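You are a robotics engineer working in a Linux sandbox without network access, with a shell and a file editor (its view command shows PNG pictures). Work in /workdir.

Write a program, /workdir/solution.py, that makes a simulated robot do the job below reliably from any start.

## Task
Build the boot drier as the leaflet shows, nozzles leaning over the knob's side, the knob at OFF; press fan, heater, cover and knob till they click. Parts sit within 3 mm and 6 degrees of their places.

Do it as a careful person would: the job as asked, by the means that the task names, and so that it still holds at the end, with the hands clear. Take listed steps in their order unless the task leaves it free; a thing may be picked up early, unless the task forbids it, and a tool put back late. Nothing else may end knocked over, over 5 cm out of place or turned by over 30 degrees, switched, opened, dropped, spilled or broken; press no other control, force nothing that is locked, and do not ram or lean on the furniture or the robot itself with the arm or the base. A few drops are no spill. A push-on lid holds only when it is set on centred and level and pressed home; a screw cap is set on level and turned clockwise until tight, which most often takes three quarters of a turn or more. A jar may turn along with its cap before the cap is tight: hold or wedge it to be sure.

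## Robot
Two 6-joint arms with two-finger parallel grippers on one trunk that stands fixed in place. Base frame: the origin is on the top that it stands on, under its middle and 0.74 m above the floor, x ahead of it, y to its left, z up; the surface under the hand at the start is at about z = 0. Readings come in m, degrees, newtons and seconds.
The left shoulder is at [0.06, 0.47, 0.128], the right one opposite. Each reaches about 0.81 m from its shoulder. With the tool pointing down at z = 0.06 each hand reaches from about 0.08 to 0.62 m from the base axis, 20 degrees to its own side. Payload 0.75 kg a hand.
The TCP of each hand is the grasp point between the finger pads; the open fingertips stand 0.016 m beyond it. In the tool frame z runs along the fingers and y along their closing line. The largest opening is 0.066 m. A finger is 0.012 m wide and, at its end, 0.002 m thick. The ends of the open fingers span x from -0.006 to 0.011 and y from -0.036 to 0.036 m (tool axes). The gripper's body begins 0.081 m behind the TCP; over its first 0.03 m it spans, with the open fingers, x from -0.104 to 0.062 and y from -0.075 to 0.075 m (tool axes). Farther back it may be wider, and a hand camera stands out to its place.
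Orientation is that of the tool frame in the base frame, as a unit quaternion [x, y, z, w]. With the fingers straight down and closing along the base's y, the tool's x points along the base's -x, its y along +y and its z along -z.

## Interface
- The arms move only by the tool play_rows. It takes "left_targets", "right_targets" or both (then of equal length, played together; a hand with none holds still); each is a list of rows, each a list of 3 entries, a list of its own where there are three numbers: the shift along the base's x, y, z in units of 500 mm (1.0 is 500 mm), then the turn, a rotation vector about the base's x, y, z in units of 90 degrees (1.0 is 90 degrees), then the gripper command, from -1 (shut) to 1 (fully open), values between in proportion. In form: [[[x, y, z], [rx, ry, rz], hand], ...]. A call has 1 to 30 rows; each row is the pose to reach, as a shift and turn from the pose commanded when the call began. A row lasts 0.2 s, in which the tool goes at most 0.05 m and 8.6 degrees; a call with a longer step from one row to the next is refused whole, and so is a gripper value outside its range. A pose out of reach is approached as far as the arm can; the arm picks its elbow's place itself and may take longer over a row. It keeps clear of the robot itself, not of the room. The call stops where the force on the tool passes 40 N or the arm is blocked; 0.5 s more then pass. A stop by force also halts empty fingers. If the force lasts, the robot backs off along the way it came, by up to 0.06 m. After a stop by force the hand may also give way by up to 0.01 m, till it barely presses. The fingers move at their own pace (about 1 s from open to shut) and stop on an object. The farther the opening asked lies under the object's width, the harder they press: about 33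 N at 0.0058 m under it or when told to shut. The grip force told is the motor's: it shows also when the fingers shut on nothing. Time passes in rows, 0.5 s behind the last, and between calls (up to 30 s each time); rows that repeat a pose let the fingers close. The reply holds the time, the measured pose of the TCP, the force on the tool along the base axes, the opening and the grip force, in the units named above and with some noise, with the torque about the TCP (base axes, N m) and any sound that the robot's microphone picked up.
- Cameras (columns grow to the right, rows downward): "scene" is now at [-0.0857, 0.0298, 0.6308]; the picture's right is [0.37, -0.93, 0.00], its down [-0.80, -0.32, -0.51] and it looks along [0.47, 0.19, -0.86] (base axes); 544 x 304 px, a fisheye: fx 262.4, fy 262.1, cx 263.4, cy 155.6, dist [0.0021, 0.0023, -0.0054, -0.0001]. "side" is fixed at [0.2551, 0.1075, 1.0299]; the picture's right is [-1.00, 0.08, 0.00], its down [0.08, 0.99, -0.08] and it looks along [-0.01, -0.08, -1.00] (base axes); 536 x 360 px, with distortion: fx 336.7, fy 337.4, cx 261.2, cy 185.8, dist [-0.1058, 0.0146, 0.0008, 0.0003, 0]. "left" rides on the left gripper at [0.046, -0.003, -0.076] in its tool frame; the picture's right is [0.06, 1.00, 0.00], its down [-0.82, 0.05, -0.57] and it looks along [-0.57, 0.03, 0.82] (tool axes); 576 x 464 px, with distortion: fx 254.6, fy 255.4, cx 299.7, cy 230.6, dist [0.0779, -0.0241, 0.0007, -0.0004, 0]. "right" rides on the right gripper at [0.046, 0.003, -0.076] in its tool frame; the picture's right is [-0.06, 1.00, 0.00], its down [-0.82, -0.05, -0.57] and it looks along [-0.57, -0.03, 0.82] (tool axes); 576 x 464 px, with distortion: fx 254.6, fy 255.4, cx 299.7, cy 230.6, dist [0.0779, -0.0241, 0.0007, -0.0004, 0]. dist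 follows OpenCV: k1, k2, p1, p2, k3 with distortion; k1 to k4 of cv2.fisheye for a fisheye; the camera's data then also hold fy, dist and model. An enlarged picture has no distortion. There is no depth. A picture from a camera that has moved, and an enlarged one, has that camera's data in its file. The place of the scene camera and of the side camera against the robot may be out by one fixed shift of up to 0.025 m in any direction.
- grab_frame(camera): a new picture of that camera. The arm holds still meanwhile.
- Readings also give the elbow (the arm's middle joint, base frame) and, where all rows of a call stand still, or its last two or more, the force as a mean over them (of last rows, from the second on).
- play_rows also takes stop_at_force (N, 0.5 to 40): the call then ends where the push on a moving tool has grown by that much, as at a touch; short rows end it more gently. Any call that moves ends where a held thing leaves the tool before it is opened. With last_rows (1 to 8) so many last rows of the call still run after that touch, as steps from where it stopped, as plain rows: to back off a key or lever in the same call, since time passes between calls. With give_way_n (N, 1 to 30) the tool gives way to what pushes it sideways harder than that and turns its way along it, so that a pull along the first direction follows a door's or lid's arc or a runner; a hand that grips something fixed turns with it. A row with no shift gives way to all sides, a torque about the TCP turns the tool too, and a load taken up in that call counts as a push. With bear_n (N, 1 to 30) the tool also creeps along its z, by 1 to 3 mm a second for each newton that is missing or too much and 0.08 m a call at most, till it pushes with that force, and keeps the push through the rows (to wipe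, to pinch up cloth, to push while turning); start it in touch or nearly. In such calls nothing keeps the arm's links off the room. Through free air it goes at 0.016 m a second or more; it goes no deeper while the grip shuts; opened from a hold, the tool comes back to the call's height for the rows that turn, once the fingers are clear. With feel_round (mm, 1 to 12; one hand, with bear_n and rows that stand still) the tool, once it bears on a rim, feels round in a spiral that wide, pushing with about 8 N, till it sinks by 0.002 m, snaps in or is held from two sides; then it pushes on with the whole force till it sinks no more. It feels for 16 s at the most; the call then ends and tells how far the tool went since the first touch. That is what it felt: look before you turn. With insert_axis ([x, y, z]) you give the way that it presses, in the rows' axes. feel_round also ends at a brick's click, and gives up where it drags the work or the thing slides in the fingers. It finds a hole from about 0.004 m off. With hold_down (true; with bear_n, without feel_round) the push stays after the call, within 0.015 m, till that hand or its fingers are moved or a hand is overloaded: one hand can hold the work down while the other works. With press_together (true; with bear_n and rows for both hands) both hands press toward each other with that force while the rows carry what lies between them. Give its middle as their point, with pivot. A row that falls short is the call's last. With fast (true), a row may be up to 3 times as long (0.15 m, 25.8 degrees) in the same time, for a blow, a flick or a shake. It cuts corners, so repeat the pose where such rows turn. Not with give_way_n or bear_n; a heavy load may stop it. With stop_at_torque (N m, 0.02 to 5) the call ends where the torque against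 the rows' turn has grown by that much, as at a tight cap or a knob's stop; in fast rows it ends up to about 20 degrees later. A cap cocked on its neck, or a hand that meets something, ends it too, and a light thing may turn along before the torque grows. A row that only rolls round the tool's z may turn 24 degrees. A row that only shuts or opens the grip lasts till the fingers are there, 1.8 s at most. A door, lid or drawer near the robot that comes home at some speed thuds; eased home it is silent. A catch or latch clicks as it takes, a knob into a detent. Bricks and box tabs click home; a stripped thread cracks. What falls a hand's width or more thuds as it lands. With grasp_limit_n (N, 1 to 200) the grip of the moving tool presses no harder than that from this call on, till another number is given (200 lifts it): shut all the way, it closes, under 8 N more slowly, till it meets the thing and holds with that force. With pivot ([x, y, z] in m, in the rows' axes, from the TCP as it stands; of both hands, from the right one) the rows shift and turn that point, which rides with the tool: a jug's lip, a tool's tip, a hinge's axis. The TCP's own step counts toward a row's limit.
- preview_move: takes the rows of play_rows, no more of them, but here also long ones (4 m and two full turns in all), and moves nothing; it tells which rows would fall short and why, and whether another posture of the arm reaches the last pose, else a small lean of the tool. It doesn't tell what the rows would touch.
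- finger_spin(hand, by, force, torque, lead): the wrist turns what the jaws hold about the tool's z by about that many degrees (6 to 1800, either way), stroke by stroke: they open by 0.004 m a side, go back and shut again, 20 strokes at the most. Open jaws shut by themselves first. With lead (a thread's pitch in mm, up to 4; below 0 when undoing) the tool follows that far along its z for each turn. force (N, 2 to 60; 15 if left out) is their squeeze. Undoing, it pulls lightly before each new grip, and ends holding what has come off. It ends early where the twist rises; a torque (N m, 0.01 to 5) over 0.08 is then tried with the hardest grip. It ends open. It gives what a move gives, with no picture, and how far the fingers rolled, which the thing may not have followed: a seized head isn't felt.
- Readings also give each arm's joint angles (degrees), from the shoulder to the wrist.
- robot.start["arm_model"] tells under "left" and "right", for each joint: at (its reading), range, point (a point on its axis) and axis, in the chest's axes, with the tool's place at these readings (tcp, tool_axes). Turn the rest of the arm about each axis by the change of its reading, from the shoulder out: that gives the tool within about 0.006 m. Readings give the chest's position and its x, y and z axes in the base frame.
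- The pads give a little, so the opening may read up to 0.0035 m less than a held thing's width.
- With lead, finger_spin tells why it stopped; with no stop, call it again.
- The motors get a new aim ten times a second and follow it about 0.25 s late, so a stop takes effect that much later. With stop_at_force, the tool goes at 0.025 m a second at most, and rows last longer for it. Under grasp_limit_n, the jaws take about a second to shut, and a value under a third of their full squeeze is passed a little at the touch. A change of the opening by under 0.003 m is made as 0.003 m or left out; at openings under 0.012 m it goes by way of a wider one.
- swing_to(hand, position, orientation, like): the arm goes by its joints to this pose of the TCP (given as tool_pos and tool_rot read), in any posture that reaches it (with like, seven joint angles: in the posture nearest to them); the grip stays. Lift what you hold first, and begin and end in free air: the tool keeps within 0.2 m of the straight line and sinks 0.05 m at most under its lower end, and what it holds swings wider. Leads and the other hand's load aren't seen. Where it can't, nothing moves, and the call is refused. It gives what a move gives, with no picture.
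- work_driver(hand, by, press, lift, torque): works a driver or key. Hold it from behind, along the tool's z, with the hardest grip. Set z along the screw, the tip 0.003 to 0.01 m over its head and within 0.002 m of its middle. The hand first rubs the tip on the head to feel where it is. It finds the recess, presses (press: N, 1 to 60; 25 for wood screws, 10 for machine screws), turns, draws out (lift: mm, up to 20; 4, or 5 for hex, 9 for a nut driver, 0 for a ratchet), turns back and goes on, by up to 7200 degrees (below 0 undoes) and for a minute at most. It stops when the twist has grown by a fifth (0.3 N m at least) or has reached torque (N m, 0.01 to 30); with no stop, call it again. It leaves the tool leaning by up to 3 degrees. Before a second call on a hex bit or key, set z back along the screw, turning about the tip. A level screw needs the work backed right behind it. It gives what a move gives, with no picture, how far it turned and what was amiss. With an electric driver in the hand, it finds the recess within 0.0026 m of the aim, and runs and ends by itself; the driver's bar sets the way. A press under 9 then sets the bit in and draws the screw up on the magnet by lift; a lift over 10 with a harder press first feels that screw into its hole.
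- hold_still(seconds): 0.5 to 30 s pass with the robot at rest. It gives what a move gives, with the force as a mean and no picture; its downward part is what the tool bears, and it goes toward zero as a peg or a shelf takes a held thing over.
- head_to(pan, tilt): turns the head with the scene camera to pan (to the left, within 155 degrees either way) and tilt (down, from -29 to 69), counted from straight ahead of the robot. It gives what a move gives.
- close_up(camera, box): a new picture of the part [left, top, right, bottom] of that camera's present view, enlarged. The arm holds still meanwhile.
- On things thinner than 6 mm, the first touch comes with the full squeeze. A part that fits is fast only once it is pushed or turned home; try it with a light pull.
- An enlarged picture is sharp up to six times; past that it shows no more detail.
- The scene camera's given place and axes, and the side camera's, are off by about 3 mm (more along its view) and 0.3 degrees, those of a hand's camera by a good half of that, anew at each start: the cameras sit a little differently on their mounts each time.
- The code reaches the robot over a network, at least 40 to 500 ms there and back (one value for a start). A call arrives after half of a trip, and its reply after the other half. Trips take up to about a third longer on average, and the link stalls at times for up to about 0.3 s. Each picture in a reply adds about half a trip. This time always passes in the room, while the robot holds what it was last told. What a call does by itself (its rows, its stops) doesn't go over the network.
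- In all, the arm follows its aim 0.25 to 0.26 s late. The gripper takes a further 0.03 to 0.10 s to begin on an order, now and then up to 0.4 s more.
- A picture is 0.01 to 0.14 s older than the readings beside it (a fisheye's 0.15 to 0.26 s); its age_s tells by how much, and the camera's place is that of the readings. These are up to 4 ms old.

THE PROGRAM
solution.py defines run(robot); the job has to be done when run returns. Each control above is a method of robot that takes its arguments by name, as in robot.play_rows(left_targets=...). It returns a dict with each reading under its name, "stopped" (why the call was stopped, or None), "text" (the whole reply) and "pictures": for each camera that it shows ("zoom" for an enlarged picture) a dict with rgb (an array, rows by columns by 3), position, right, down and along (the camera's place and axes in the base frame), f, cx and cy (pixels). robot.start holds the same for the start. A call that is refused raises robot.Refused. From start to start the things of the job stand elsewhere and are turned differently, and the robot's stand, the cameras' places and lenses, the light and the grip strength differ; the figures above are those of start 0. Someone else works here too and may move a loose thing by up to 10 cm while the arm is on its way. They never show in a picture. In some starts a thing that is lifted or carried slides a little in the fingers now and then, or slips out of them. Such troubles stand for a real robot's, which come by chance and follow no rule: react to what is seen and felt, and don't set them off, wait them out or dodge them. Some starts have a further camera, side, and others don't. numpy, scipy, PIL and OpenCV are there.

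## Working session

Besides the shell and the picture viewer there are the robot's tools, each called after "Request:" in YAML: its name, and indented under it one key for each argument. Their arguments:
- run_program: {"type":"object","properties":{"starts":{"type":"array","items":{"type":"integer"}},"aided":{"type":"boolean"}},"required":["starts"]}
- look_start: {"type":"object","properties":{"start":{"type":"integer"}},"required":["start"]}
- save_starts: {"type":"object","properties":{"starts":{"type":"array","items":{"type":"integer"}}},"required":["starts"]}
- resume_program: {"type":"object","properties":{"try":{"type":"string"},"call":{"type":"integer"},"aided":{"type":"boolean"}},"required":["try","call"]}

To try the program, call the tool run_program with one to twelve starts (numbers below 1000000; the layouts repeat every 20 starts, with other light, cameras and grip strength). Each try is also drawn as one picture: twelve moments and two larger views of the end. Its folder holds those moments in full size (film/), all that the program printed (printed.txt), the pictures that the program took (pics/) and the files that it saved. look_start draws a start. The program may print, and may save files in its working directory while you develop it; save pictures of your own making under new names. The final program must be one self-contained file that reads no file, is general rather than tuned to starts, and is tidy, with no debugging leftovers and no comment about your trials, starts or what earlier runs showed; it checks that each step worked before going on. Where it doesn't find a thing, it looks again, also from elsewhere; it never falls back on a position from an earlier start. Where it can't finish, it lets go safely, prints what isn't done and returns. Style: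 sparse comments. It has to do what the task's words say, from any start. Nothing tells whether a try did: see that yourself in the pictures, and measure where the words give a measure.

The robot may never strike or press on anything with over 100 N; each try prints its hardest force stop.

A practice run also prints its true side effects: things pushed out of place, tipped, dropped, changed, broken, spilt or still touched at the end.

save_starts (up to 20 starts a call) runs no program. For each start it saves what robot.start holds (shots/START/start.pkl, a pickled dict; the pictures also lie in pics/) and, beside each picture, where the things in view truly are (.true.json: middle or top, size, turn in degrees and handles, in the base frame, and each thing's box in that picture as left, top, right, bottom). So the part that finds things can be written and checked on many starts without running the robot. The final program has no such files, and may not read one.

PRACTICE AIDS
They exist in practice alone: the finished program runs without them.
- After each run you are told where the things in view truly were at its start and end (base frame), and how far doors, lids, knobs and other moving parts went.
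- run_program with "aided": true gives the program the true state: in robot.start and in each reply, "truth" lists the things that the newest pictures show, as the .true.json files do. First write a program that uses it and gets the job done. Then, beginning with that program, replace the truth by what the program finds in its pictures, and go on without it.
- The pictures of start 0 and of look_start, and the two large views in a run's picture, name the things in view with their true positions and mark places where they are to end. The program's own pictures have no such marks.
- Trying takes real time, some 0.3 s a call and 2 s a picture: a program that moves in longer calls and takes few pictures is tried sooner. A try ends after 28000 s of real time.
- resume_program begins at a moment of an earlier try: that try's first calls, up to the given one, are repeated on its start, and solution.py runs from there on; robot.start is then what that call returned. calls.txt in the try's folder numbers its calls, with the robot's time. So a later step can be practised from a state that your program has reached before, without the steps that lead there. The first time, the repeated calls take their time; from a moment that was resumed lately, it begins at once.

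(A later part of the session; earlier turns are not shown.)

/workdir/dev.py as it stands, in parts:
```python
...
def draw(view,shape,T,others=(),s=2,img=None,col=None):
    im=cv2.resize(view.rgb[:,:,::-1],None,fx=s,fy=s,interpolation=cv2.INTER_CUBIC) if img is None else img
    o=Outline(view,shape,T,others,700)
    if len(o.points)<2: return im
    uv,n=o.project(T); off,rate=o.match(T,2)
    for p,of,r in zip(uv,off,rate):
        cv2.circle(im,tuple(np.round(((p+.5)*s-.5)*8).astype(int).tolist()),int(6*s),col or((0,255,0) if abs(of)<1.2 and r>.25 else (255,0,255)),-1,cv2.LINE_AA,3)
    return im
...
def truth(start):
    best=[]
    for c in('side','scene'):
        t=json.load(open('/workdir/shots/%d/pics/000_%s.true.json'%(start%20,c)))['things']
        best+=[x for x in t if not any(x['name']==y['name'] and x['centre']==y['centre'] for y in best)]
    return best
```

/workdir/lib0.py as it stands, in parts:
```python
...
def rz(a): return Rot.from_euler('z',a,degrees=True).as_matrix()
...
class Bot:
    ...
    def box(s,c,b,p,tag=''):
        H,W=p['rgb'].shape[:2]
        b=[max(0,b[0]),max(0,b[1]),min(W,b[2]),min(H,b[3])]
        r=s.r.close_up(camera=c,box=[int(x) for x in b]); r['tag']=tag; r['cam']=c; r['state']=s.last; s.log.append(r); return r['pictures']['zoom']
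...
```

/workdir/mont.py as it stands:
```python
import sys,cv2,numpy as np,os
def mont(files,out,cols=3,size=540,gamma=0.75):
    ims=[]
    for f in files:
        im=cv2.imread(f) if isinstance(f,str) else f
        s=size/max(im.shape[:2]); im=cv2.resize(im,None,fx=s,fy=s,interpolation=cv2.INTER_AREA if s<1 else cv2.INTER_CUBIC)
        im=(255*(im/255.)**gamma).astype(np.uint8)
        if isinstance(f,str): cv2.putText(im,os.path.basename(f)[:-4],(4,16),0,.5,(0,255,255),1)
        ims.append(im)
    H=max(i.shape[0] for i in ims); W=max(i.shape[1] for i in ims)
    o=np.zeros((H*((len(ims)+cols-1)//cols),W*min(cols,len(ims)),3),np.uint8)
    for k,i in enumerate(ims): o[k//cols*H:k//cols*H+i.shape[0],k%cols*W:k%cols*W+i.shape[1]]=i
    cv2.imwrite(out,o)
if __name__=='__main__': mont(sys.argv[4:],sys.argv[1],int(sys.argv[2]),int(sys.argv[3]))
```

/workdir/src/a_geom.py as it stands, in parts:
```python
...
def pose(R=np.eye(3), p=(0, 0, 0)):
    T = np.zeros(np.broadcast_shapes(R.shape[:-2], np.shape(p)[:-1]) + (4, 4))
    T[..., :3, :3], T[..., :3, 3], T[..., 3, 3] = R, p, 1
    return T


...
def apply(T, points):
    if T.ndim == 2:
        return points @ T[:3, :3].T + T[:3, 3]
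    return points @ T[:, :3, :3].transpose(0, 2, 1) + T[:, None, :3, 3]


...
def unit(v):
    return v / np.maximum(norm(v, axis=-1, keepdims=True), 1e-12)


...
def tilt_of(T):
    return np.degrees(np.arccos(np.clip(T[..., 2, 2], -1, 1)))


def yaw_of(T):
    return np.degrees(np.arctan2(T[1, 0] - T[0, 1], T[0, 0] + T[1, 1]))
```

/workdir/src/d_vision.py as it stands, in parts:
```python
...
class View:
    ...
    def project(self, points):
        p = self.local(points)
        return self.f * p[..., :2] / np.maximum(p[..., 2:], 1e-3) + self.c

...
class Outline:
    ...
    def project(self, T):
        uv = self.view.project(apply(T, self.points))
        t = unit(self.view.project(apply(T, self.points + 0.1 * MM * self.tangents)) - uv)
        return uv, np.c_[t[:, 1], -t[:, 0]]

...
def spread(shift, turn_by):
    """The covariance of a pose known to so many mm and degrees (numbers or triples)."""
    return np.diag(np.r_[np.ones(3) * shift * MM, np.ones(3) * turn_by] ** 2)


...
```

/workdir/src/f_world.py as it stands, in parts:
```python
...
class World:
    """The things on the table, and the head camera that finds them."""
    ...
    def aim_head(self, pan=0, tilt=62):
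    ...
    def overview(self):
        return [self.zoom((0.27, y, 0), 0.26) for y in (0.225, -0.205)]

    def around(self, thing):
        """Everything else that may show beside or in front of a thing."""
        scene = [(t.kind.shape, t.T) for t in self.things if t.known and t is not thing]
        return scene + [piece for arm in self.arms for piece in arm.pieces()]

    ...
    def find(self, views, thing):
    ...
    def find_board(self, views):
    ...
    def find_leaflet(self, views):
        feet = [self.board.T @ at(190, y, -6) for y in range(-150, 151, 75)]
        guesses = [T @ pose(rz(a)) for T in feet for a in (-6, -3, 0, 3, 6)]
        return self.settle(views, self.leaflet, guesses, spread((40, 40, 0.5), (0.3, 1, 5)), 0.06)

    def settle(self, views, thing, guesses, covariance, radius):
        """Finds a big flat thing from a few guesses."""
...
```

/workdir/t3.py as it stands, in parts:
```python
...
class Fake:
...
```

```bash
cd /workdir && cat src/f_world.py dev.py t3.py
```

```text
# ---------------------------------------------------------------- finding things

BOARD_TOP = 6 * MM
MODEL_ERROR = spread(0.15, 0.1)
SEEN, FOUND = 0.3, 0.42


class Trouble(Exception):
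    pass


def camera_pose(picture):
    u, _, v = np.linalg.svd(np.c_[picture['right'], picture['down'], picture['along']])
    return pose(u @ v, picture['position'])


class World:
    """The things on the table, and the head camera that finds them."""

    def __init__(self, robot):
        self.robot, self.belief, self.arms = robot, Belief(), []
        self.eye = Frame(self.belief, covariance=spread(12, 0.3))
        thing = partial(Thing, self.belief)
        self.board, self.leaflet = thing('board', make_board()), thing('leaflet', make_leaflet())
        self.stand = thing('stand', make_stand(), at(70, 165, 0), self.board, spread((1, 1, 0.1), 0.3))
        self.case, self.cover = thing('case', make_case()), thing('cover', make_cover())
        self.filter, self.heater = thing('filter', make_filter()), thing('heater', make_heater())
        self.fan, self.knob = thing('fan', make_fan()), thing('knob', make_knob())
        tube, nozzle, base = make_tube(), make_nozzle(), make_column(115, 70, 120)
        self.tubes = [thing('tube', tube) for _ in range(2)]
        self.nozzles = [thing('nozzle', nozzle) for _ in range(2)]
        self.parts = [self.cover, *self.tubes, self.filter, self.heater, self.fan, *self.nozzles, self.knob]
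        self.columns = [thing('post', make_column(55, 42, 450), EYE),
                        thing('base', base, at(60, 470, 0)), thing('base', base, at(60, -470, 0))]
        self.things = [self.board, self.leaflet, self.stand, self.case, *self.parts, *self.columns]
        self.lens, self.balance = None, 0

    def aim_head(self, pan=0, tilt=62):
        self.robot.head_to(pan=pan, tilt=tilt)
        self.robot.hold_still(seconds=0.5)
        error = delta(camera_pose(self.lens), self.eye.T) if self.lens else np.zeros(6)
        self.eye.loosen(spread(1, 0.2) if self.lens else 0)
        self.lens = self.robot.grab_frame(camera='scene')['pictures']['scene']
        self.eye.local = moved(camera_pose(self.lens), error)
        self.belief.refresh()

    def zoom(self, point, radius):
        """An enlarged head-camera picture of what lies within the radius of a point."""
        lens, p = self.lens, apply(inv(self.eye.T), np.array(point, float))
        centre = lens['f'] * np.arctan2(norm(p[:2]), p[2]) * unit(p[:2]) + [lens['cx'], lens['cy']]
        size = np.array(lens['rgb'].shape[1::-1])
        half = np.clip(lens['f'] * radius / norm(p), 45, size[1] / 2)
        centre = np.clip(centre, half, size - half)
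        box = np.r_[centre - half, centre + half].astype(int).tolist()
        return View(self.robot.close_up(camera='scene', box=box)['pictures']['zoom'], self.eye)

    def overview(self):
        return [self.zoom((0.27, y, 0), 0.26) for y in (0.225, -0.205)]

    def around(self, thing):
        """Everything else that may show beside or in front of a thing."""
        scene = [(t.kind.shape, t.T) for t in self.things if t.known and t is not thing]
        return scene + [piece for arm in self.arms for piece in arm.pieces()]

    def expect(self, thing, view):
        H, S = self.belief.between(thing, view.frame, thing.T[:3, 3])
        return H, S + MODEL_ERROR

    def observe(self, views, thing, start=None, enough=SEEN):
        """Fits a thing near where it is expected and learns from that. None if it is out of sight."""
        shape, T, others = thing.kind.shape, thing.T, self.around(thing)
        outlines = [Outline(view, shape, T, others, 60) for view in views]
        outlines = sorted((o for o in outlines if o.trust.sum() > 8), key=lambda o: -o.trust.sum())
        if not outlines:
            return None
        views = [o.view for o in outlines]
        H, S = self.expect(thing, views[0])
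        J = outlines[0].jacobian(T)
        blur = 1.0 if start is not None else np.sqrt(((J @ S) * J).sum(1).mean())
        if blur > 4:
            depth = np.median(views[0].local(apply(T, outlines[0].points))[:, 2])
            fit = search(views, shape, [(T, S)], others, min(4 * blur * depth / views[0].f, 0.06))
            if fit is None:
                return False
            start, blur = fit.T, 1.0
        windows = np.geomspace(max(3, 2.5 * blur), 1.5, 5)
        fit = Fit(views, shape, T if start is None else start, others, (T, S), windows)
        if fit.score < enough:
            return False
        self.belief.absorb(H, S, delta(T, fit.T), fit.covariance)
        return True

    def resting(self, kind, T):
        """The pose lowered onto board or table, and how sure that is; across the board's edge it tips."""
        corners = apply(T, kind.shape.corners)
        low = corners[corners[:, 2] < corners[:, 2].min() + 4 * MM]
        inset = (np.array([0.135, 0.35]) - np.abs(apply(inv(self.board.T), low)[:, :2])).min(1)
        level, doubt, tip = BOARD_TOP * (inset.min() > 0), 0.5, 0.7
        if inset.min() < 4 * MM and inset.max() > -4 * MM:
            level, doubt, tip = BOARD_TOP / 2, 3, np.degrees(BOARD_TOP / kind.shape.radius)
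        return shifted(T, UP * (level - corners[:, 2].min())), spread((40, 40, doubt), (tip, tip, 30))

    def upright(self, T, kind):
        """The rest of a kind that is nearest to a pose, at the same place and heading."""
        rest = max(kind.rests, key=lambda r: r[2, :3] @ T[2, :3])
        level = pose(rz(yaw_of(T @ inv(rest)))) @ rest
        return shifted(level, apply(T, kind.shape.middle) - apply(level, kind.shape.middle))

    def painted(self, view, paint):
        """The pixels of a view that look most like this paint."""
        names = ('board', 'table', 'dark', 'white', 'orange', 'red', 'blue', 'teal')
        colours = (np.log(view.smooth(1.0) + 8) - self.balance) @ OPPONENT.T
        d = (colours[:, :, None] - np.array([PAINT[n] for n in names]) @ OPPONENT.T).astype(np.float32)
        d[..., 0] *= np.where(d[..., 0] < 0, 0.25, 0.5)
        return (d * d).sum(-1).argmin(-1) == names.index(paint)

    def places(self, view, z):
        return view.on_level(np.stack(np.meshgrid(*map(np.arange, view.size)), -1), z)

    def seeds(self, views, thing, masked=True):
        """Where the views show most of a thing's paint that no known thing accounts for."""
        kind, found = thing.kind, []
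        for view in views:
            places = self.places(view, BOARD_TOP + kind.shape.middle[2])
            mask = self.painted(view, kind.paint) & (np.abs(places[..., :2] - [0.3, 0]) < [0.32, 0.5]).all(-1)
            mask = mask.astype(np.float32)
            for other in self.things:
                hides = other is self.leaflet or other in self.columns or other.kind is kind
                if other.known and (hides or masked and kind.paint in other.kind.shape.colours):
                    hull = cv2.convexHull(view.project(apply(other.T, other.kind.shape.corners)).astype(np.int32))
                    cv2.fillConvexPoly(mask, hull, 0)
                    cv2.polylines(mask, [hull], True, 0, 5)
            sigma = min(0.45 * kind.shape.radius, 0.04) * view.f / 0.75
            mass = cv2.GaussianBlur(mask, (0, 0), sigma, borderType=cv2.BORDER_CONSTANT)
            rows, columns = np.nonzero((mass == cv2.dilate(mass, np.ones((15, 15)))) & (mass > 0.03))
            found += zip(mass[rows, columns], places[rows, columns])
        chosen = []
        for _, place in sorted(found, key=lambda f: -f[0]):
            if all(norm(place - other) > 0.03 for other in chosen):
                chosen.append(place)
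        return chosen[:4]

    def match(self, view, thing, place):
        """The best fit of a thing that rests, in any way, about the line of sight to a place."""
        kind, priors = thing.kind, []
        pixel, others = view.project(place), self.around(thing)
        near = [(s, T) for s, T in others if norm(apply(T, s.middle) - place) < s.radius + kind.shape.radius]
        for rest in kind.rests:
            corners = apply(rest, kind.shape.corners)
            centre = view.on_level(pixel, BOARD_TOP + apply(rest, kind.shape.middle)[2])
            step = np.clip(0.45 / norm(corners[:, :2], axis=1).max(), 7, 20)
            priors += [self.resting(kind, pose(rz(a), centre) @ rest) for a in np.arange(0, 360, step)]
        fit = search([view], kind.shape, priors, near, 0.014 + 0.35 * kind.shape.radius, 11, 8)
        if fit is None:
            return None
        prior = self.resting(kind, self.upright(fit.T, kind))
        return Fit([view], kind.shape, fit.T, others, prior, (5, 4, 3, 2, 1.5))

    def find(self, views, thing):
        thing.known, best = False, None
        for place in self.seeds(views, thing):
            view = self.zoom(place, 1.3 * thing.kind.shape.radius)
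            fit = self.match(view, thing, place)
            if fit and (best is None or fit.score > best[0].score):
                best = fit, view
            if best and best[0].score > FOUND + 0.08:
                break
        if best is None or best[0].score < FOUND:
            return False
        fit, view = best
        thing.reset(fit.prior[0], None, fit.prior[1])
        thing.known = bool(self.observe([view], thing, fit.T))
        return thing.known

    def find_board(self, views):
        places = np.concatenate([self.places(view, BOARD_TOP)[::3, ::3].reshape(-1, 3) for view in views])
        rgb = np.concatenate([view.smooth(1.0)[::3, ::3].reshape(-1, 3) for view in views])
        logs, inside = np.log(rgb + 8), (np.abs(places[:, :2] - [0.3, 0]) < [0.27, 0.45]).all(1)
        table = np.median(logs[inside], axis=0)
        tint = logs - table
        green = inside & (tint[:, 1] - tint[:, 0] > 0.2) & (tint[:, 2] - tint[:, 0] < 0.6) & (tint[:, 1] > -1.1)
        if green.sum() < 500:
            return False
        self.balance = np.median(logs[green], axis=0) - PAINT['board']
        PAINT['table'] = np.median(logs[inside & (places[:, 0] < 0.14)], axis=0) - self.balance
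        centre = np.percentile(places[green], (2, 98), axis=0).mean(0)
        return self.settle(views, self.board, [pose(rz(a), centre) for a in range(-9, 10, 3)],
                           spread((30, 30, 0.1), (0.05, 0.05, 5)), 0.04)

    def find_leaflet(self, views):
        feet = [self.board.T @ at(190, y, -6) for y in range(-150, 151, 75)]
        guesses = [T @ pose(rz(a)) for T in feet for a in (-6, -3, 0, 3, 6)]
        return self.settle(views, self.leaflet, guesses, spread((40, 40, 0.5), (0.3, 1, 5)), 0.06)

    def settle(self, views, thing, guesses, covariance, radius):
        """Finds a big flat thing from a few guesses."""
        thing.reset(guesses[0], None, covariance)
        S, others = self.expect(thing, views[0])[1], self.around(thing)
        fits = [search(order, thing.kind.shape, [(T, S) for T in guesses], others, radius)
                for order in (views, views[::-1])]
        fit = max(filter(None, fits), key=lambda f: f.score, default=None)
        if fit:
            thing.reset(fit.prior[0], None, covariance)
        thing.known = bool(fit and self.observe(views, thing, fit.T))
        return thing.known
import glob,pickle,time,sys,os
for f in sorted(glob.glob('/workdir/src/*.py')): exec(compile(open(f).read(),f,'exec'))
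from mont import mont
np.set_printoptions(precision=2,suppress=True,linewidth=180)
def camof(p):
    u,_,v=np.linalg.svd(np.c_[p['right'],p['down'],p['along']]); return pose(u@v,p['position'])
def draw(view,shape,T,others=(),s=2,img=None,col=None):
    im=cv2.resize(view.rgb[:,:,::-1],None,fx=s,fy=s,interpolation=cv2.INTER_CUBIC) if img is None else img
    o=Outline(view,shape,T,others,700)
    if len(o.points)<2: return im
    uv,n=o.project(T); off,rate=o.match(T,2)
    for p,of,r in zip(uv,off,rate):
        cv2.circle(im,tuple(np.round(((p+.5)*s-.5)*8).astype(int).tolist()),int(6*s),col or((0,255,0) if abs(of)<1.2 and r>.25 else (255,0,255)),-1,cv2.LINE_AA,3)
    return im
U=np.array([1e3,1e3,1e3,1,1,1])
import json
def truth(start):
    best=[]
    for c in('side','scene'):
        t=json.load(open('/workdir/shots/%d/pics/000_%s.true.json'%(start%20,c)))['things']
        best+=[x for x in t if not any(x['name']==y['name'] and x['centre']==y['centre'] for y in best)]
    return best
exec(open('dev.py').read())
class Fake:
    def __init__(s,L): s.L=L; s.n=0
    def head_to(s,**k): pass
    def hold_still(s,**k): pass
    def grab_frame(s,camera): return s.L[0]
    def close_up(s,camera,box):
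        s.n+=1; lens=s.L[0]['pictures']['scene']; c=(np.array(box[:2])+box[2:])/2; half=(box[2]-box[0])/2
        def cen(r):
            p=r['pictures']['zoom']; d=(np.array([271.5,271.5])-[p['cx'],p['cy']])/p['f']
            return lens['f']*np.arctan(norm(d))*unit(d)+[lens['cx'],lens['cy']]
        return min([r for r in s.L[1:] if (r['tag']=='tile')==(half>80)],key=lambda r:norm(cen(r)-c))
NAME=dict(case='drier case',cover='drier cover',filter='air filter',heater='heater block',fan='fan wheel',knob='timer knob',tube='air tube',nozzle='toe nozzle',leaflet='drier leaflet',board='drier kit board')
F0=Fit.__init__; last=[None]
def F1(s,*a,**k): F0(s,*a,**k); last[0]=s
Fit.__init__=F1
for d in sys.argv[1:]:
    L=pickle.load(open(glob.glob('runs/007_start'+d)[0]+'/log.pkl','rb')); r=Fake(L); w=World(r); t0=time.time()
    w.aim_head(); vs=w.overview(); out=[]
    ok=w.find_board(vs); sb=last[0].score; ok2=w.find_leaflet(vs); sl=last[0].score
    tr=truth(int(d)); tb=[t for t in tr if 'board' in t['name']][0]; off=(w.board.T[:3,3]-tb['centre'])*[1,1,0]
    tl=[t for t in tr if 'leaf' in t['name']][0]
    print(d,'board',ok,round(sb,2),'leaflet',ok2,round(sl,2),(w.leaflet.T[:2,3]-off[:2]-tl['centre'][:2])*1000,round(yaw_of(w.leaflet.T)-90-tl['yaw'],1))
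    for t in [w.case]+w.parts:
        t1=time.time(); ok=w.find(vs,t)
        m=apply(t.T,t.kind.shape.middle)-off
        x=min([x for x in L[0]['truth'] if x['name']==NAME[t.name]],key=lambda x:norm(m-x['centre']))
        per=dict(fan=30,knob=360,nozzle=360,case=360).get(t.name,180)
        out.append('%s%s %.2f e%.0f t%.0f/%d y%.0f'%(t.name[:4],'' if ok else ' MISSING',last[0].score,norm(m-x['centre'])*1000,tilt_of(t.T),x['tilt'],(np.degrees(np.arctan2(t.T[1,0],t.T[0,0]))-x['yaw']+per/2)%per-per/2 if x['tilt']<45 else 0))
    print('  ',' | '.join(out),'pics',r.n,'%.0fs'%(time.time()-t0))
```

```bash
cd /workdir && ls start0 start0/pics runs shots | head -80 && cat v/truth.txt | head -40 && cat lib0.py
```

```text
runs:
002_start13
003_start13
004_start10
005_start6
006_start6
007_start20
007_start21
007_start22
007_start27
007_start29
007_start30
007_start31
007_start32
007_start33
007_start34

shots:
0
1
10
11
12
13
14
15
16
17
18
19
2
3
4
5
6
7
8
9

start0:
pics

start0/pics:
000_left.json
000_left.png
000_right.json
000_right.png
000_scene.json
000_scene.png
000_side.json
000_side.png
[(304, 544, 3), (304, 544, 3), (304, 544, 3), (304, 544, 3), (304, 544, 3), (304, 544, 3), (304, 544, 3), (304, 544, 3), (304, 544, 3), (304, 544, 3)]
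[(304, 544, 3), (304, 544, 3), (304, 544, 3), (304, 544, 3), (304, 544, 3), (304, 544, 3), (304, 544, 3), (304, 544, 3), (304, 544, 3), (304, 544, 3)]
[(360, 536, 3), (360, 536, 3), (360, 536, 3), (360, 536, 3), (360, 536, 3), (360, 536, 3), (360, 536, 3), (360, 536, 3), (360, 536, 3), (360, 536, 3)]
[(360, 536, 3), (360, 536, 3), (360, 536, 3), (360, 536, 3), (360, 536, 3), (360, 536, 3), (360, 536, 3), (360, 536, 3), (360, 536, 3), (360, 536, 3)]
start 0
    air filter [0.41, 0.19, 0.024] [0.008, 0.072, 0.035] -90.0 0
    air tube [0.374, -0.266, 0.061] [0.036, 0.028, 0.11] -155.0 0
    air tube [0.446, -0.273, 0.061] [0.036, 0.028, 0.11] 100.0 0
    drier case [0.269, 0.042, 0.034] [0.216, 0.147, 0.055] 23.0 0
    drier cover [0.34, -0.165, 0.022] [0.216, 0.092, 0.032] 0.0 0
    drier kit board [0.34, 0.025, 0.008] [0.7, 0.27, 0.016] -90.0 0
    drier leaflet [0.613, 0.127, 0.133] [0.42, 0.193, 0.265] -94.0 0
    fan wheel [0.231, 0.214, 0.021] [0.058, 0.058, 0.029] 120.0 0
    heater block [0.378, 0.248, 0.015] [0.018, 0.056, 0.034] -178.0 90
    timer knob [0.305, 0.273, 0.015] [0.03, 0.03, 0.018] -54.0 0
    toe nozzle [0.234, -0.273, 0.04] [0.043, 0.056, 0.068] -96.0 0
    toe nozzle [0.455, 0.272, 0.04] [0.043, 0.056, 0.068] 17.0 0
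start 1
    air filter [0.41, 0.19, 0.024] [0.008, 0.072, 0.035] -90.0 0
    air tube [0.208, -0.04, 0.061] [0.036, 0.028, 0.11] -78.0 0
    air tube [0.447, -0.257, 0.061] [0.036, 0.028, 0.11] 94.0 0
    drier case [0.32, 0.025, 0.034] [0.216, 0.147, 0.055] -90.0 0
    drier cover [0.34, -0.165, 0.022] [0.216, 0.092, 0.032] 0.0 0
    drier kit board [0.34, 0.025, 0.008] [0.7, 0.27, 0.016] -90.0 0
    drier leaflet [0.603, 0.022, 0.133] [0.42, 0.193, 0.265] -92.0 0
    fan wheel [0.318, 0.195, 0.021] [0.058, 0.058, 0.029] 149.0 0
    heater block [0.269, 0.298, 0.015] [0.018, 0.056, 0.034] -180.0 90
    timer knob [0.195, 0.311, 0.013] [0.03, 0.03, 0.018] -142.0 15
    toe nozzle [0.296, -0.273, 0.04] [0.043, 0.056, 0.068] 74.0 0
    toe nozzle [0.371, 0.307, 0.04] [0.043, 0.056, 0.068] 78.0 0
start 2
    air filter [0.41, 0.19, 0.024] [0.008, 0.072, 0.035] -90.0 0
    air tube [0.341, -0.256, 0.061] [0.036, 0.028, 0.11] -46.0 0
    air tube [0.438, -0.265, 0.061] [0.036, 0.028, 0.11] -80.0 0
    drier case [0.287, 0.061, 0.034] [0.216, 0.147, 0.055] 171.0 0
    drier cover [0.34, -0.165, 0.022] [0.216, 0.092, 0.032] 0.0 0
    drier kit board [0.34, 0.025, 0.008] [0.7, 0.27, 0.016] -90.0 0
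    drier leaflet [0.6, 0.069, 0.133] [0.42, 0.193, 0.265] -92.0 0
    fan wheel [0.255, 0.212, 0.021] [0.058, 0.058, 0.029] 28.0 0
    heater block [0.423, 0.252, 0.015] [0.018, 0.056, 0.034] 175.0 90
import numpy as np, cv2, pickle, time, os, sys
from scipy.spatial.transform import Rotation as Rot
def proj(p,X):
    X=np.atleast_2d(X)
    d=X-p['position']; c=np.stack([d@p['right'],d@p['down'],d@p['along']],1)
    K=np.array([[p['f'],0,p['cx']],[0,p.get('fy',p['f']),p['cy']],[0,0,1]])
    if p.get('model')=='fisheye':
        uv,_=cv2.fisheye.projectPoints(c.reshape(-1,1,3),np.zeros(3),np.zeros(3),K,np.array(p['dist']))
    else:
        uv,_=cv2.projectPoints(c.reshape(-1,1,3),np.zeros(3),np.zeros(3),K,np.array(p.get('dist',[0,0,0,0,0]),float))
    return uv.reshape(-1,2)
def rx(a): return Rot.from_euler('x',a,degrees=True).as_matrix()
def ry(a): return Rot.from_euler('y',a,degrees=True).as_matrix()
def rz(a): return Rot.from_euler('z',a,degrees=True).as_matrix()
def TT(R=np.eye(3),p=(0,0,0)):
    T=np.eye(4); T[:3,:3]=R; T[:3,3]=p; return T
def rv(R): return Rot.from_matrix(R[:3,:3]).as_rotvec(degrees=True)
def down(p,yaw=0,pitch=0): return TT(rz(yaw)@ry(180+pitch),p)
SG={'left':-1,'right':1}
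LO=np.array([-175,-104,2,-175,-105,-175]); HI=np.array([175,70,178,175,126,175])
def fk(h,q):
    s=SG[h]; S=np.array([0.06,-0.47*s,0.128]); A=rz(s*q[0]); B=A@ry(q[1]+q[2])
    R=B@rz(s*q[3])@ry(q[4])@rz(s*q[5])
    return TT(R,S+A@ry(q[1])@[0.0595,0,0.3]+B[:,2]*0.3+R[:,2]*0.1997)
def ik(h,T):
    s=SG[h]; S=np.array([0.06,-0.47*s,0.128]); w=T[:3,3]-T[:3,2]*0.1997-S
    L1=np.hypot(.0595,.3); o=np.degrees(np.arctan2(.0595,.3)); d=np.linalg.norm(w)
    c=(d*d-L1*L1-.09)/(2*L1*.3)
    if abs(c)>1: return None
    e=np.arccos(c); a=np.degrees(np.arctan2(w[1],w[0]))
    u=np.arctan2(np.hypot(w[0],w[1]),w[2])-np.arctan2(.3*np.sin(e),L1+.3*np.cos(e))
    q2=np.degrees(u)-o; q3=np.degrees(e)+o
    M=(rz(a)@ry(q2+q3)).T@T[:3,:3]
    q=np.array([s*a,q2,q3,s*np.degrees(np.arctan2(M[1,2],M[0,2])),np.degrees(np.arccos(M[2,2])),s*np.degrees(np.arctan2(M[2,1],-M[2,0]))])
    return q if (q>LO+2).all() and (q<HI-2).all() else None
class Bot:
    def __init__(s,robot):
        s.r=robot; s.last=robot.start; s.log=[]
        s.cmd={h:s.pose(h) for h in('left','right')}
        s.g={'left':1,'right':1}
    def pose(s,h):
        return TT(Rot.from_quat(s.last[h+'_tool_rot']).as_matrix(),s.last[h+'_tool_pos'])
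    def rows(s,h,Ts,hold=1,**kw):
        Ts=list(Ts)+[Ts[-1]]*hold
        while Ts:
            C=s.cmd[h]; part,Ts=Ts[:20],Ts[20:]
            rows=[[list((T[:3,3]-C[:3,3])/.5),list(rv(T[:3,:3]@C[:3,:3].T)/90),s.g[h]] for T in part]
            s.last=s.r.play_rows(**{h+'_targets':rows},**kw); s.cmd[h]=part[-1]; s.last['cmd']=part[-1]; s.last['hand']=h; s.log.append(s.last)
            extra=[l for l in s.last['text'].split('\n') if l.split(':')[0] not in s.last and 'joints allow' not in l]
            P=s.pose(h); T=part[-1]
            print(len(s.log),h,'%.1f'%s.last['clock'],np.round(T[:3,3],4),'err',np.round((P-T)[:3,3]*1000,1),np.round(rv(P[:3,:3]@T[:3,:3].T),1),'F',s.last[h+'_ft_force'],'gap',s.last[h+'_finger_gap'],s.last['stopped'] or '',extra or '')
            if s.last['stopped'] or 'out of reach' in s.last['text']:
                s.cmd[h]=P; break
        return s.last
    def go(s,h,T,g=None,step=0.04,**kw):
        C=s.cmd[h]
        if g is not None: s.g[h]=g
        d=(T-C)[:3,3]; r=rv(T[:3,:3]@C[:3,:3].T)
        n=int(max(1,np.ceil(np.linalg.norm(d)/step),np.ceil(np.linalg.norm(r)/8)))
        return s.rows(h,[TT(Rot.from_rotvec(r*k/n,degrees=True).as_matrix()@C[:3,:3],C[:3,3]+d*k/n) for k in range(1,n+1)],**kw)
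    def goj(s,h,T,g=None,**kw):
        if g is not None: s.g[h]=g
        a=ik(h,s.cmd[h]); b=ik(h,T)
        if b is None: print('no ik',h,T[:3,3]); return None
        for n in range(1,200):
            Ts=[fk(h,a+(b-a)*k/n) for k in range(n+1)]
            if all(np.linalg.norm((A-B)[:3,3])<.04 and np.linalg.norm(rv(A[:3,:3]@B[:3,:3].T))<8 for A,B in zip(Ts,Ts[1:])): break
        return s.rows(h,Ts[1:],**kw)
    def grab(s,c,tag=''):
        r=s.r.grab_frame(camera=c); r['tag']=tag; r['cam']=c; r['state']=s.last; s.log.append(r); return r['pictures'][c]
    def zoom(s,c,p,X,half,tag=''):
        u,v=proj(p,X)[0]
        return s.box(c,[u-half,v-half,u+half,v+half],p,tag)
    def box(s,c,b,p,tag=''):
        H,W=p['rgb'].shape[:2]
        b=[max(0,b[0]),max(0,b[1]),min(W,b[2]),min(H,b[3])]
        r=s.r.close_up(camera=c,box=[int(x) for x in b]); r['tag']=tag; r['cam']=c; r['state']=s.last; s.log.append(r); return r['pictures']['zoom']
def save(n,p): cv2.imwrite(n+'.png',p['rgb'][:,:,::-1])
def look_pose(X,dist,yaw,elev):
    # tool pose whose camera looks at X from azimuth yaw (camera behind), elevation elev; aim 22 deg above the axis
    R=rz(yaw)@ry(180+(elev-77))
    d=rz(yaw)@np.array([np.cos(np.radians(elev)),0,-np.sin(np.radians(elev))])
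    return TT(R,np.array(X)-d*dist-R@[0.046,0,-0.076])
```

View /workdir/start0/pics/000_scene.png

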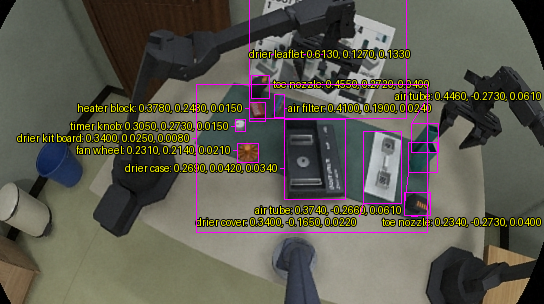

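```bash
cd /workdir && python3 - <<'E'
import re
s=open('src/f_world.py').read()
s=s.replace("""        feet = [self.board.T @ at(190, y, -6) for y in range(-150, 151, 75)]
        guesses = [T @ pose(rz(a)) for T in feet for a in (-6, -3, 0, 3, 6)]
        return self.settle(views, self.leaflet, guesses, spread((40, 40, 0.5), (0.3, 1, 5)), 0.06)
""","""        feet = [self.board.T @ at(180, y, -6) for y in range(-150, 151, 50)]
        guesses = [T @ pose(rz(a)) for T in feet for a in (-6, -3, 0, 3, 6)]
        return self.settle(views, self.leaflet, guesses, spread((40, 40, 0.5), (0.3, 1, 5)), 0.03)
""")
open('src/f_world.py','w').write(s)
E
cat > t4.py <<'E'
exec(open('t3.py').read().split("for d in sys.argv")[0])
ims=[]
for d in sys.argv[1:]:
    L=pickle.load(open(glob.glob('runs/007_start'+d)[0]+'/log.pkl','rb')); r=Fake(L); w=World(r)
    w.aim_head(); vs=w.overview(); w.find_board(vs); w.find_leaflet(vs)
    tr=truth(int(d)); tb=[t for t in tr if 'board' in t['name']][0]; off=(w.board.T[:3,3]-tb['centre'])*[1,1,0]
    tl=[t for t in tr if 'leaf' in t['name']][0]
    print(d,round(last[0].score,2),(w.leaflet.T[:2,3]-off[:2]-tl['centre'][:2])*1000,round(yaw_of(w.leaflet.T)-90-tl['yaw'],1),(np.array(tl['centre'])-tb['centre'])[:2],tl['yaw'])
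    for v in vs:
        im=draw(v,w.leaflet.kind.shape,w.leaflet.T,w.around(w.leaflet),1); ims.append(draw(v,w.board.kind.shape,w.board.T,w.around(w.board),1,im))
cv2.imwrite('v/a.png',np.vstack([np.hstack([cv2.resize(i,(400,400)) for i in ims[k:k+4]]) for k in range(0,len(ims)-3,4)]))
E
python3 t4.py 20 21 22 27 29 30; grep -E "leaflet|board" v/truth.txt | awk '{print $0}' | paste - - | sed 's/  */ /g' | cut -c1-170
```

```text
20 0.52 [-88.55   5.71] 0.6 [0.27 0.1 ] -94.0
21 0.54 [-87.95   3.28] -0.4 [ 0.26 -0.  ] -92.0
22 0.55 [-88.38   2.67] 0.2 [0.26 0.04] -92.0
27 0.54 [-88.45  -1.65] 0.4 [ 0.28 -0.07] -89.0
29 0.54 [-88.23  -2.25] 0.0 [0.25 0.09] -90.0
30 0.53 [-88.08  -1.42] 0.3 [0.28 0.02] -90.0
 drier kit board [0.34, 0.025, 0.008] [0.7, 0.27, 0.016] -90.0 0	 drier leaflet [0.613, 0.127, 0.133] [0.42, 0.193, 0.265] -94.0 0
 drier kit board [0.34, 0.025, 0.008] [0.7, 0.27, 0.016] -90.0 0	 drier leaflet [0.603, 0.022, 0.133] [0.42, 0.193, 0.265] -92.0 0
 drier kit board [0.34, 0.025, 0.008] [0.7, 0.27, 0.016] -90.0 0	 drier leaflet [0.6, 0.069, 0.133] [0.42, 0.193, 0.265] -92.0 0
 drier kit board [0.34, 0.025, 0.008] [0.7, 0.27, 0.016] -90.0 0	 drier leaflet [0.6, 0.073, 0.133] [0.42, 0.193, 0.265] -90.0 0
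 drier kit board [0.34, 0.075, 0.008] [0.7, 0.27, 0.016] -90.0 0	 drier leaflet [0.596, 0.07, 0.133] [0.42, 0.193, 0.265] -91.0 0
 drier kit board [0.29, -0.025, 0.008] [0.7, 0.27, 0.016] -90.0 0	 drier leaflet [0.557, 0.065, 0.133] [0.42, 0.193, 0.265] -95.0 0
 drier kit board [0.34, 0.025, 0.008] [0.7, 0.27, 0.016] -90.0 0	 drier leaflet [0.615, -0.001, 0.133] [0.42, 0.193, 0.265] -89.0 0
 drier kit board [0.34, 0.025, 0.008] [0.7, 0.27, 0.016] -90.0 0	 drier leaflet [0.617, -0.048, 0.133] [0.42, 0.193, 0.265] -89.0 0
 drier kit board [0.34, 0.025, 0.008] [0.7, 0.27, 0.016] -90.0 0	 drier leaflet [0.611, 0.071, 0.133] [0.42, 0.193, 0.265] -86.0 0
 drier kit board [0.34, 0.025, 0.008] [0.7, 0.27, 0.016] -90.0 0	 drier leaflet [0.595, 0.113, 0.133] [0.42, 0.193, 0.265] -90.0 0
 drier kit board [0.34, 0.025, 0.008] [0.7, 0.27, 0.016] -90.0 0	 drier leaflet [0.618, 0.048, 0.133] [0.42, 0.193, 0.265] -90.0 0
 drier kit board [0.34, 0.025, 0.008] [0.7, 0.27, 0.016] -90.0 0	 drier leaflet [0.609, -0.058, 0.133] [0.42, 0.193, 0.265] -92.0 0
 drier kit board [0.34, 0.025, 0.008] [0.7, 0.27, 0.016] -90.0 0	 drier leaflet [0.612, -0.037, 0.133] [0.42, 0.193, 0.265] -93.0 0
 drier kit board [0.29, -0.025, 0.008] [0.7, 0.27, 0.016] -90.0 0	 drier leaflet [0.541, -0.004, 0.133] [0.42, 0.193, 0.265] -89.0 0
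 drier kit board [0.29, -0.025, 0.008] [0.7, 0.27, 0.016] -90.0 0	 drier leaflet [0.559, -0.053, 0.133] [0.42, 0.193, 0.265] -92.0 0
 drier kit board [0.34, 0.025, 0.008] [0.7, 0.27, 0.016] -90.0 0	 drier leaflet [0.613, 0.026, 0.133] [0.42, 0.193, 0.265] -87.0 0
 drier kit board [0.34, 0.025, 0.008] [0.7, 0.27, 0.016] -90.0 0	 drier leaflet [0.605, 0.019, 0.133] [0.42, 0.193, 0.265] -91.0 0
 drier kit board [0.34, 0.075, 0.008] [0.7, 0.27, 0.016] -90.0 0	 drier leaflet [0.612, 0.107, 0.133] [0.42, 0.193, 0.265] -94.0 0
 drier kit board [0.34, 0.075, 0.008] [0.7, 0.27, 0.016] -90.0 0	 drier leaflet [0.602, 0.113, 0.133] [0.42, 0.193, 0.265] -89.0 0
 drier kit board [0.34, 0.025, 0.008] [0.7, 0.27, 0.016] -90.0 0	 drier leaflet [0.607, 0.113, 0.133] [0.42, 0.193, 0.265] -87.0 0
```

View /workdir/v/a.png

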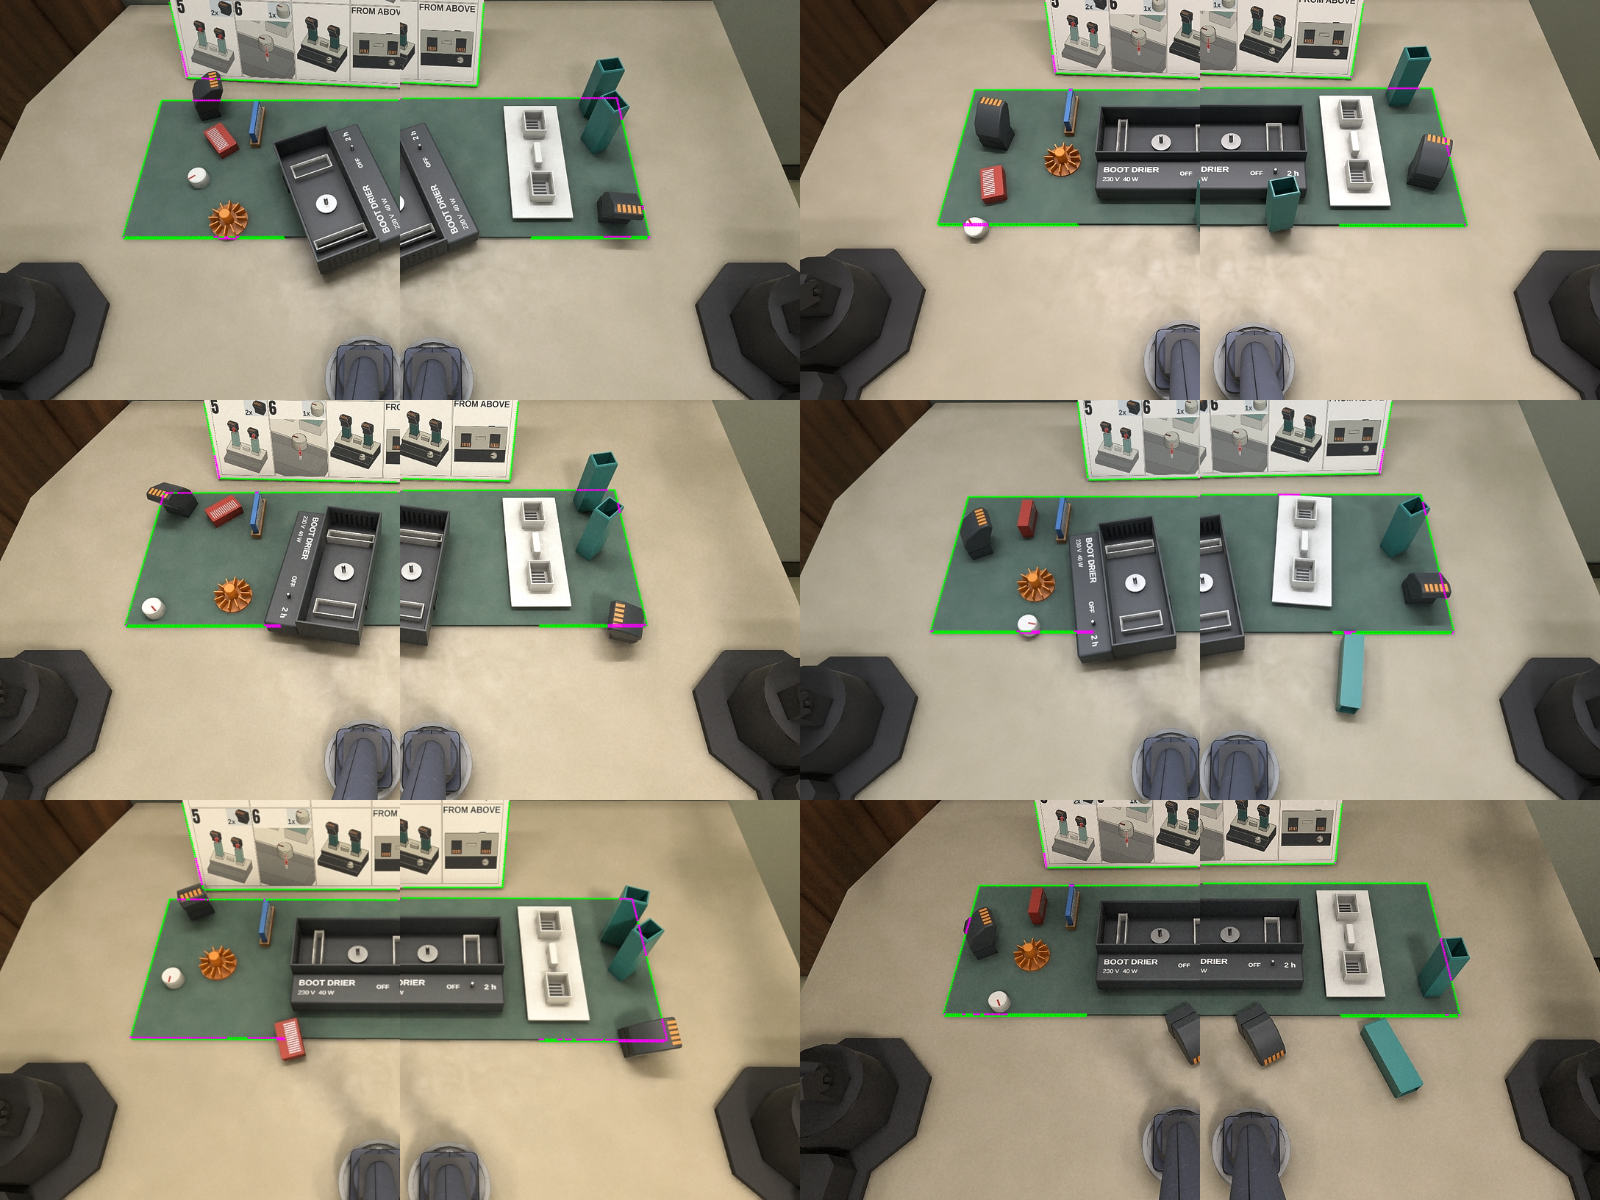

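```bash
cd /workdir && cat > t3.py <<'E'
exec(open('dev.py').read())
class Fake:
    def __init__(s,L): s.L=L; s.n=0
    def head_to(s,**k): pass
    def hold_still(s,**k): pass
    def grab_frame(s,camera): return s.L[0]
    def close_up(s,camera,box):
        s.n+=1; lens=s.L[0]['pictures']['scene']; c=(np.array(box[:2])+box[2:])/2; half=(box[2]-box[0])/2
        def cen(r):
            p=r['pictures']['zoom']; d=(np.array([271.5,271.5])-[p['cx'],p['cy']])/p['f']
            return lens['f']*np.arctan(norm(d))*unit(d)+[lens['cx'],lens['cy']]
        return min([r for r in s.L[1:] if (r['tag']=='tile')==(half>80)],key=lambda r:norm(cen(r)-c))
NAME=dict(case='drier case',cover='drier cover',filter='air filter',heater='heater block',fan='fan wheel',knob='timer knob',tube='air tube',nozzle='toe nozzle',leaflet='drier leaflet',board='drier kit board')
F0=Fit.__init__; last=[None]
def F1(s,*a,**k): F0(s,*a,**k); last[0]=s
Fit.__init__=F1
M0=World.match; tried=[]
def M1(s,view,thing,place,*a,**k):
    f=M0(s,view,thing,place,*a,**k); tried.append((view,f,place)); return f
World.match=M1
def crop(view,shape,T,others,place,label):
    im=draw(view,shape,T,others,1); c=view.project(place); h=max(40,1.3*shape.radius*view.f/0.7)
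    im=cv2.warpAffine(im,np.array([[100/h,0,100-c[0]*100/h],[0,100/h,100-c[1]*100/h]]),(200,200))
    cv2.putText(im,label,(2,14),0,.5,(0,255,255),1); return im
def sheet(ims,n=8,name='v/a.png'):
    ims=ims+[np.zeros_like(ims[0])]*(-len(ims)%n)
    cv2.imwrite(name,np.vstack([np.hstack(ims[k:k+n]) for k in range(0,len(ims),n)]))
bad=[]
for d in sys.argv[2:]:
    L=pickle.load(open(glob.glob('runs/007_start'+d)[0]+'/log.pkl','rb')); r=Fake(L); w=World(r); t0=time.time()
    w.aim_head(); vs=w.overview(); out=[]
    ok=w.find_board(vs); sb=last[0].score; ok2=w.find_leaflet(vs); sl=last[0].score
    tr=truth(int(d)); tb=[t for t in tr if 'board' in t['name']][0]; off=(w.board.T[:3,3]-tb['centre'])*[1,1,0]
    for t in [w.case]+w.parts:
        t1=time.time(); tried.clear(); ok=w.find(vs,t)
        m=apply(t.T,t.kind.shape.middle)-off
        x=min([x for x in L[0]['truth'] if x['name']==NAME[t.name]],key=lambda x:norm(m-x['centre']))
        per=dict(fan=30,knob=360,nozzle=360,case=360).get(t.name,180)
        e=norm(m-x['centre'])*1000; y=(np.degrees(np.arctan2(t.T[1,0],t.T[0,0]))-x['yaw']+per/2)%per-per/2 if x['tilt']<45 else 0
        tl=tilt_of(t.T); tl=min(tl,180-tl) if t.name=='tube' else tl
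        wrong=not ok or e>6 or abs(tl-x['tilt'])>6 or abs(y)>8
        out.append('%s %.2f'%(t.name[:4],last[0].score)+(' %s e%.0f t%.0f/%d y%.0f'%('BAD' if ok else 'MISSING',e,tl,x['tilt'],y) if wrong else ''))
        if wrong:
            for v,f,p in tried[:3]:
                if f: bad.append(crop(v,t.kind.shape,f.T,w.around(t),p,'%s %s %.2f'%(d,t.name,f.score)))
    print(d,'%.2f %.2f'%(sb,sl),' | '.join(out),'pics',r.n,'%.0fs'%(time.time()-t0))
if bad: sheet(bad,name='v/%s.png'%sys.argv[1])
E
export OMP_NUM_THREADS=1 OPENBLAS_NUM_THREADS=1; (python3 t3.py a 20 21 22 27 29 & python3 t3.py b 30 31 32 33 34; wait); python3 -c "
import cv2,numpy as np
cv2.imwrite('v/a.png',np.vstack([cv2.imread('v/a.png'),cv2.imread('v/b.png')]))"
```

```text
20 0.66 0.52 case 0.58 | cove 0.70 | tube 0.48 | tube 0.59 | filt 0.53 BAD e2 t180/0 y0 | heat 0.50 | fan 0.44 | nozz 0.63 | nozz 0.62 | knob 0.68 BAD e1 t178/0 y-166 pics 14 15s
21 0.73 0.54 case 0.60 | cove 0.69 | tube 0.60 | tube 0.60 MISSING e215 t0/0 y78 | filt 0.42 | heat 0.65 | fan 0.51 | nozz 0.66 | nozz 0.63 | knob 0.61 pics 11 12s
22 0.65 0.55 case 0.59 | cove 0.67 | tube 0.55 | tube 0.54 | filt 0.49 | heat 0.70 | fan 0.46 | nozz 0.64 | nozz 0.48 BAD e169 t71/16 y-82 | knob 0.68 pics 17 20s
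27 0.65 0.54 case 0.57 | cove 0.71 | tube 0.61 | tube 0.34 MISSING e197 t0/90 y0 | filt 0.50 BAD e2 t180/0 y-0 | heat 0.55 | fan 0.48 | nozz 0.60 | nozz 0.65 | knob 0.72 BAD e7 t177/0 y160 pics 14 16s
29 0.57 0.54 case 0.55 | cove 0.65 | tube 0.51 | tube 0.50 | filt 0.44 | heat 0.63 BAD e12 t7/88 y0 | fan 0.43 | nozz 0.57 | nozz 0.22 MISSING e328 t0/15 y-9 | knob 0.70 BAD e1 t178/0 y93 pics 18 21s
30 0.69 0.53 case 0.61 | cove 0.67 | tube 0.76 | tube 0.61 | filt 0.48 BAD e3 t180/0 y-0 | heat 0.39 MISSING e493 t0/0 y-90 | fan 0.46 | nozz 0.58 | nozz 0.44 BAD e269 t149/0 y-27 | knob 0.68 pics 16 20s
31 0.60 0.55 case 0.04 MISSING e221 t0/4 y59 | cove 0.70 | tube 0.48 | tube 0.55 | filt 0.52 BAD e2 t179/0 y-0 | heat 0.49 | fan 0.06 MISSING e322 t0/12 y8 | nozz 0.57 | nozz 0.64 | knob 0.68 pics 19 19s
32 0.63 0.79 case 0.65 | cove 0.66 | tube 0.47 | tube 0.52 | filt 0.50 BAD e3 t180/0 y-0 | heat 0.71 | fan 0.43 | nozz 0.54 | nozz 0.58 | knob 0.58 BAD e7 t160/20 y122 pics 13 15s
33 0.55 0.71 case 0.57 | cove 0.66 | tube 0.57 | tube 0.53 | filt 0.24 MISSING e388 t0/0 y-90 | heat 0.70 | fan 0.05 MISSING e224 t0/0 y5 | nozz 0.62 | nozz 0.61 | knob 0.60 BAD e7 t162/19 y-45 pics 15 16s
34 0.63 0.54 case 0.51 | cove 0.70 | tube 0.60 | tube 0.60 MISSING e107 t0/90 y0 | filt 0.49 BAD e2 t179/0 y0 | heat 0.62 | fan 0.44 | nozz 0.59 | nozz 0.58 | knob 0.61 pics 17 18s
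```

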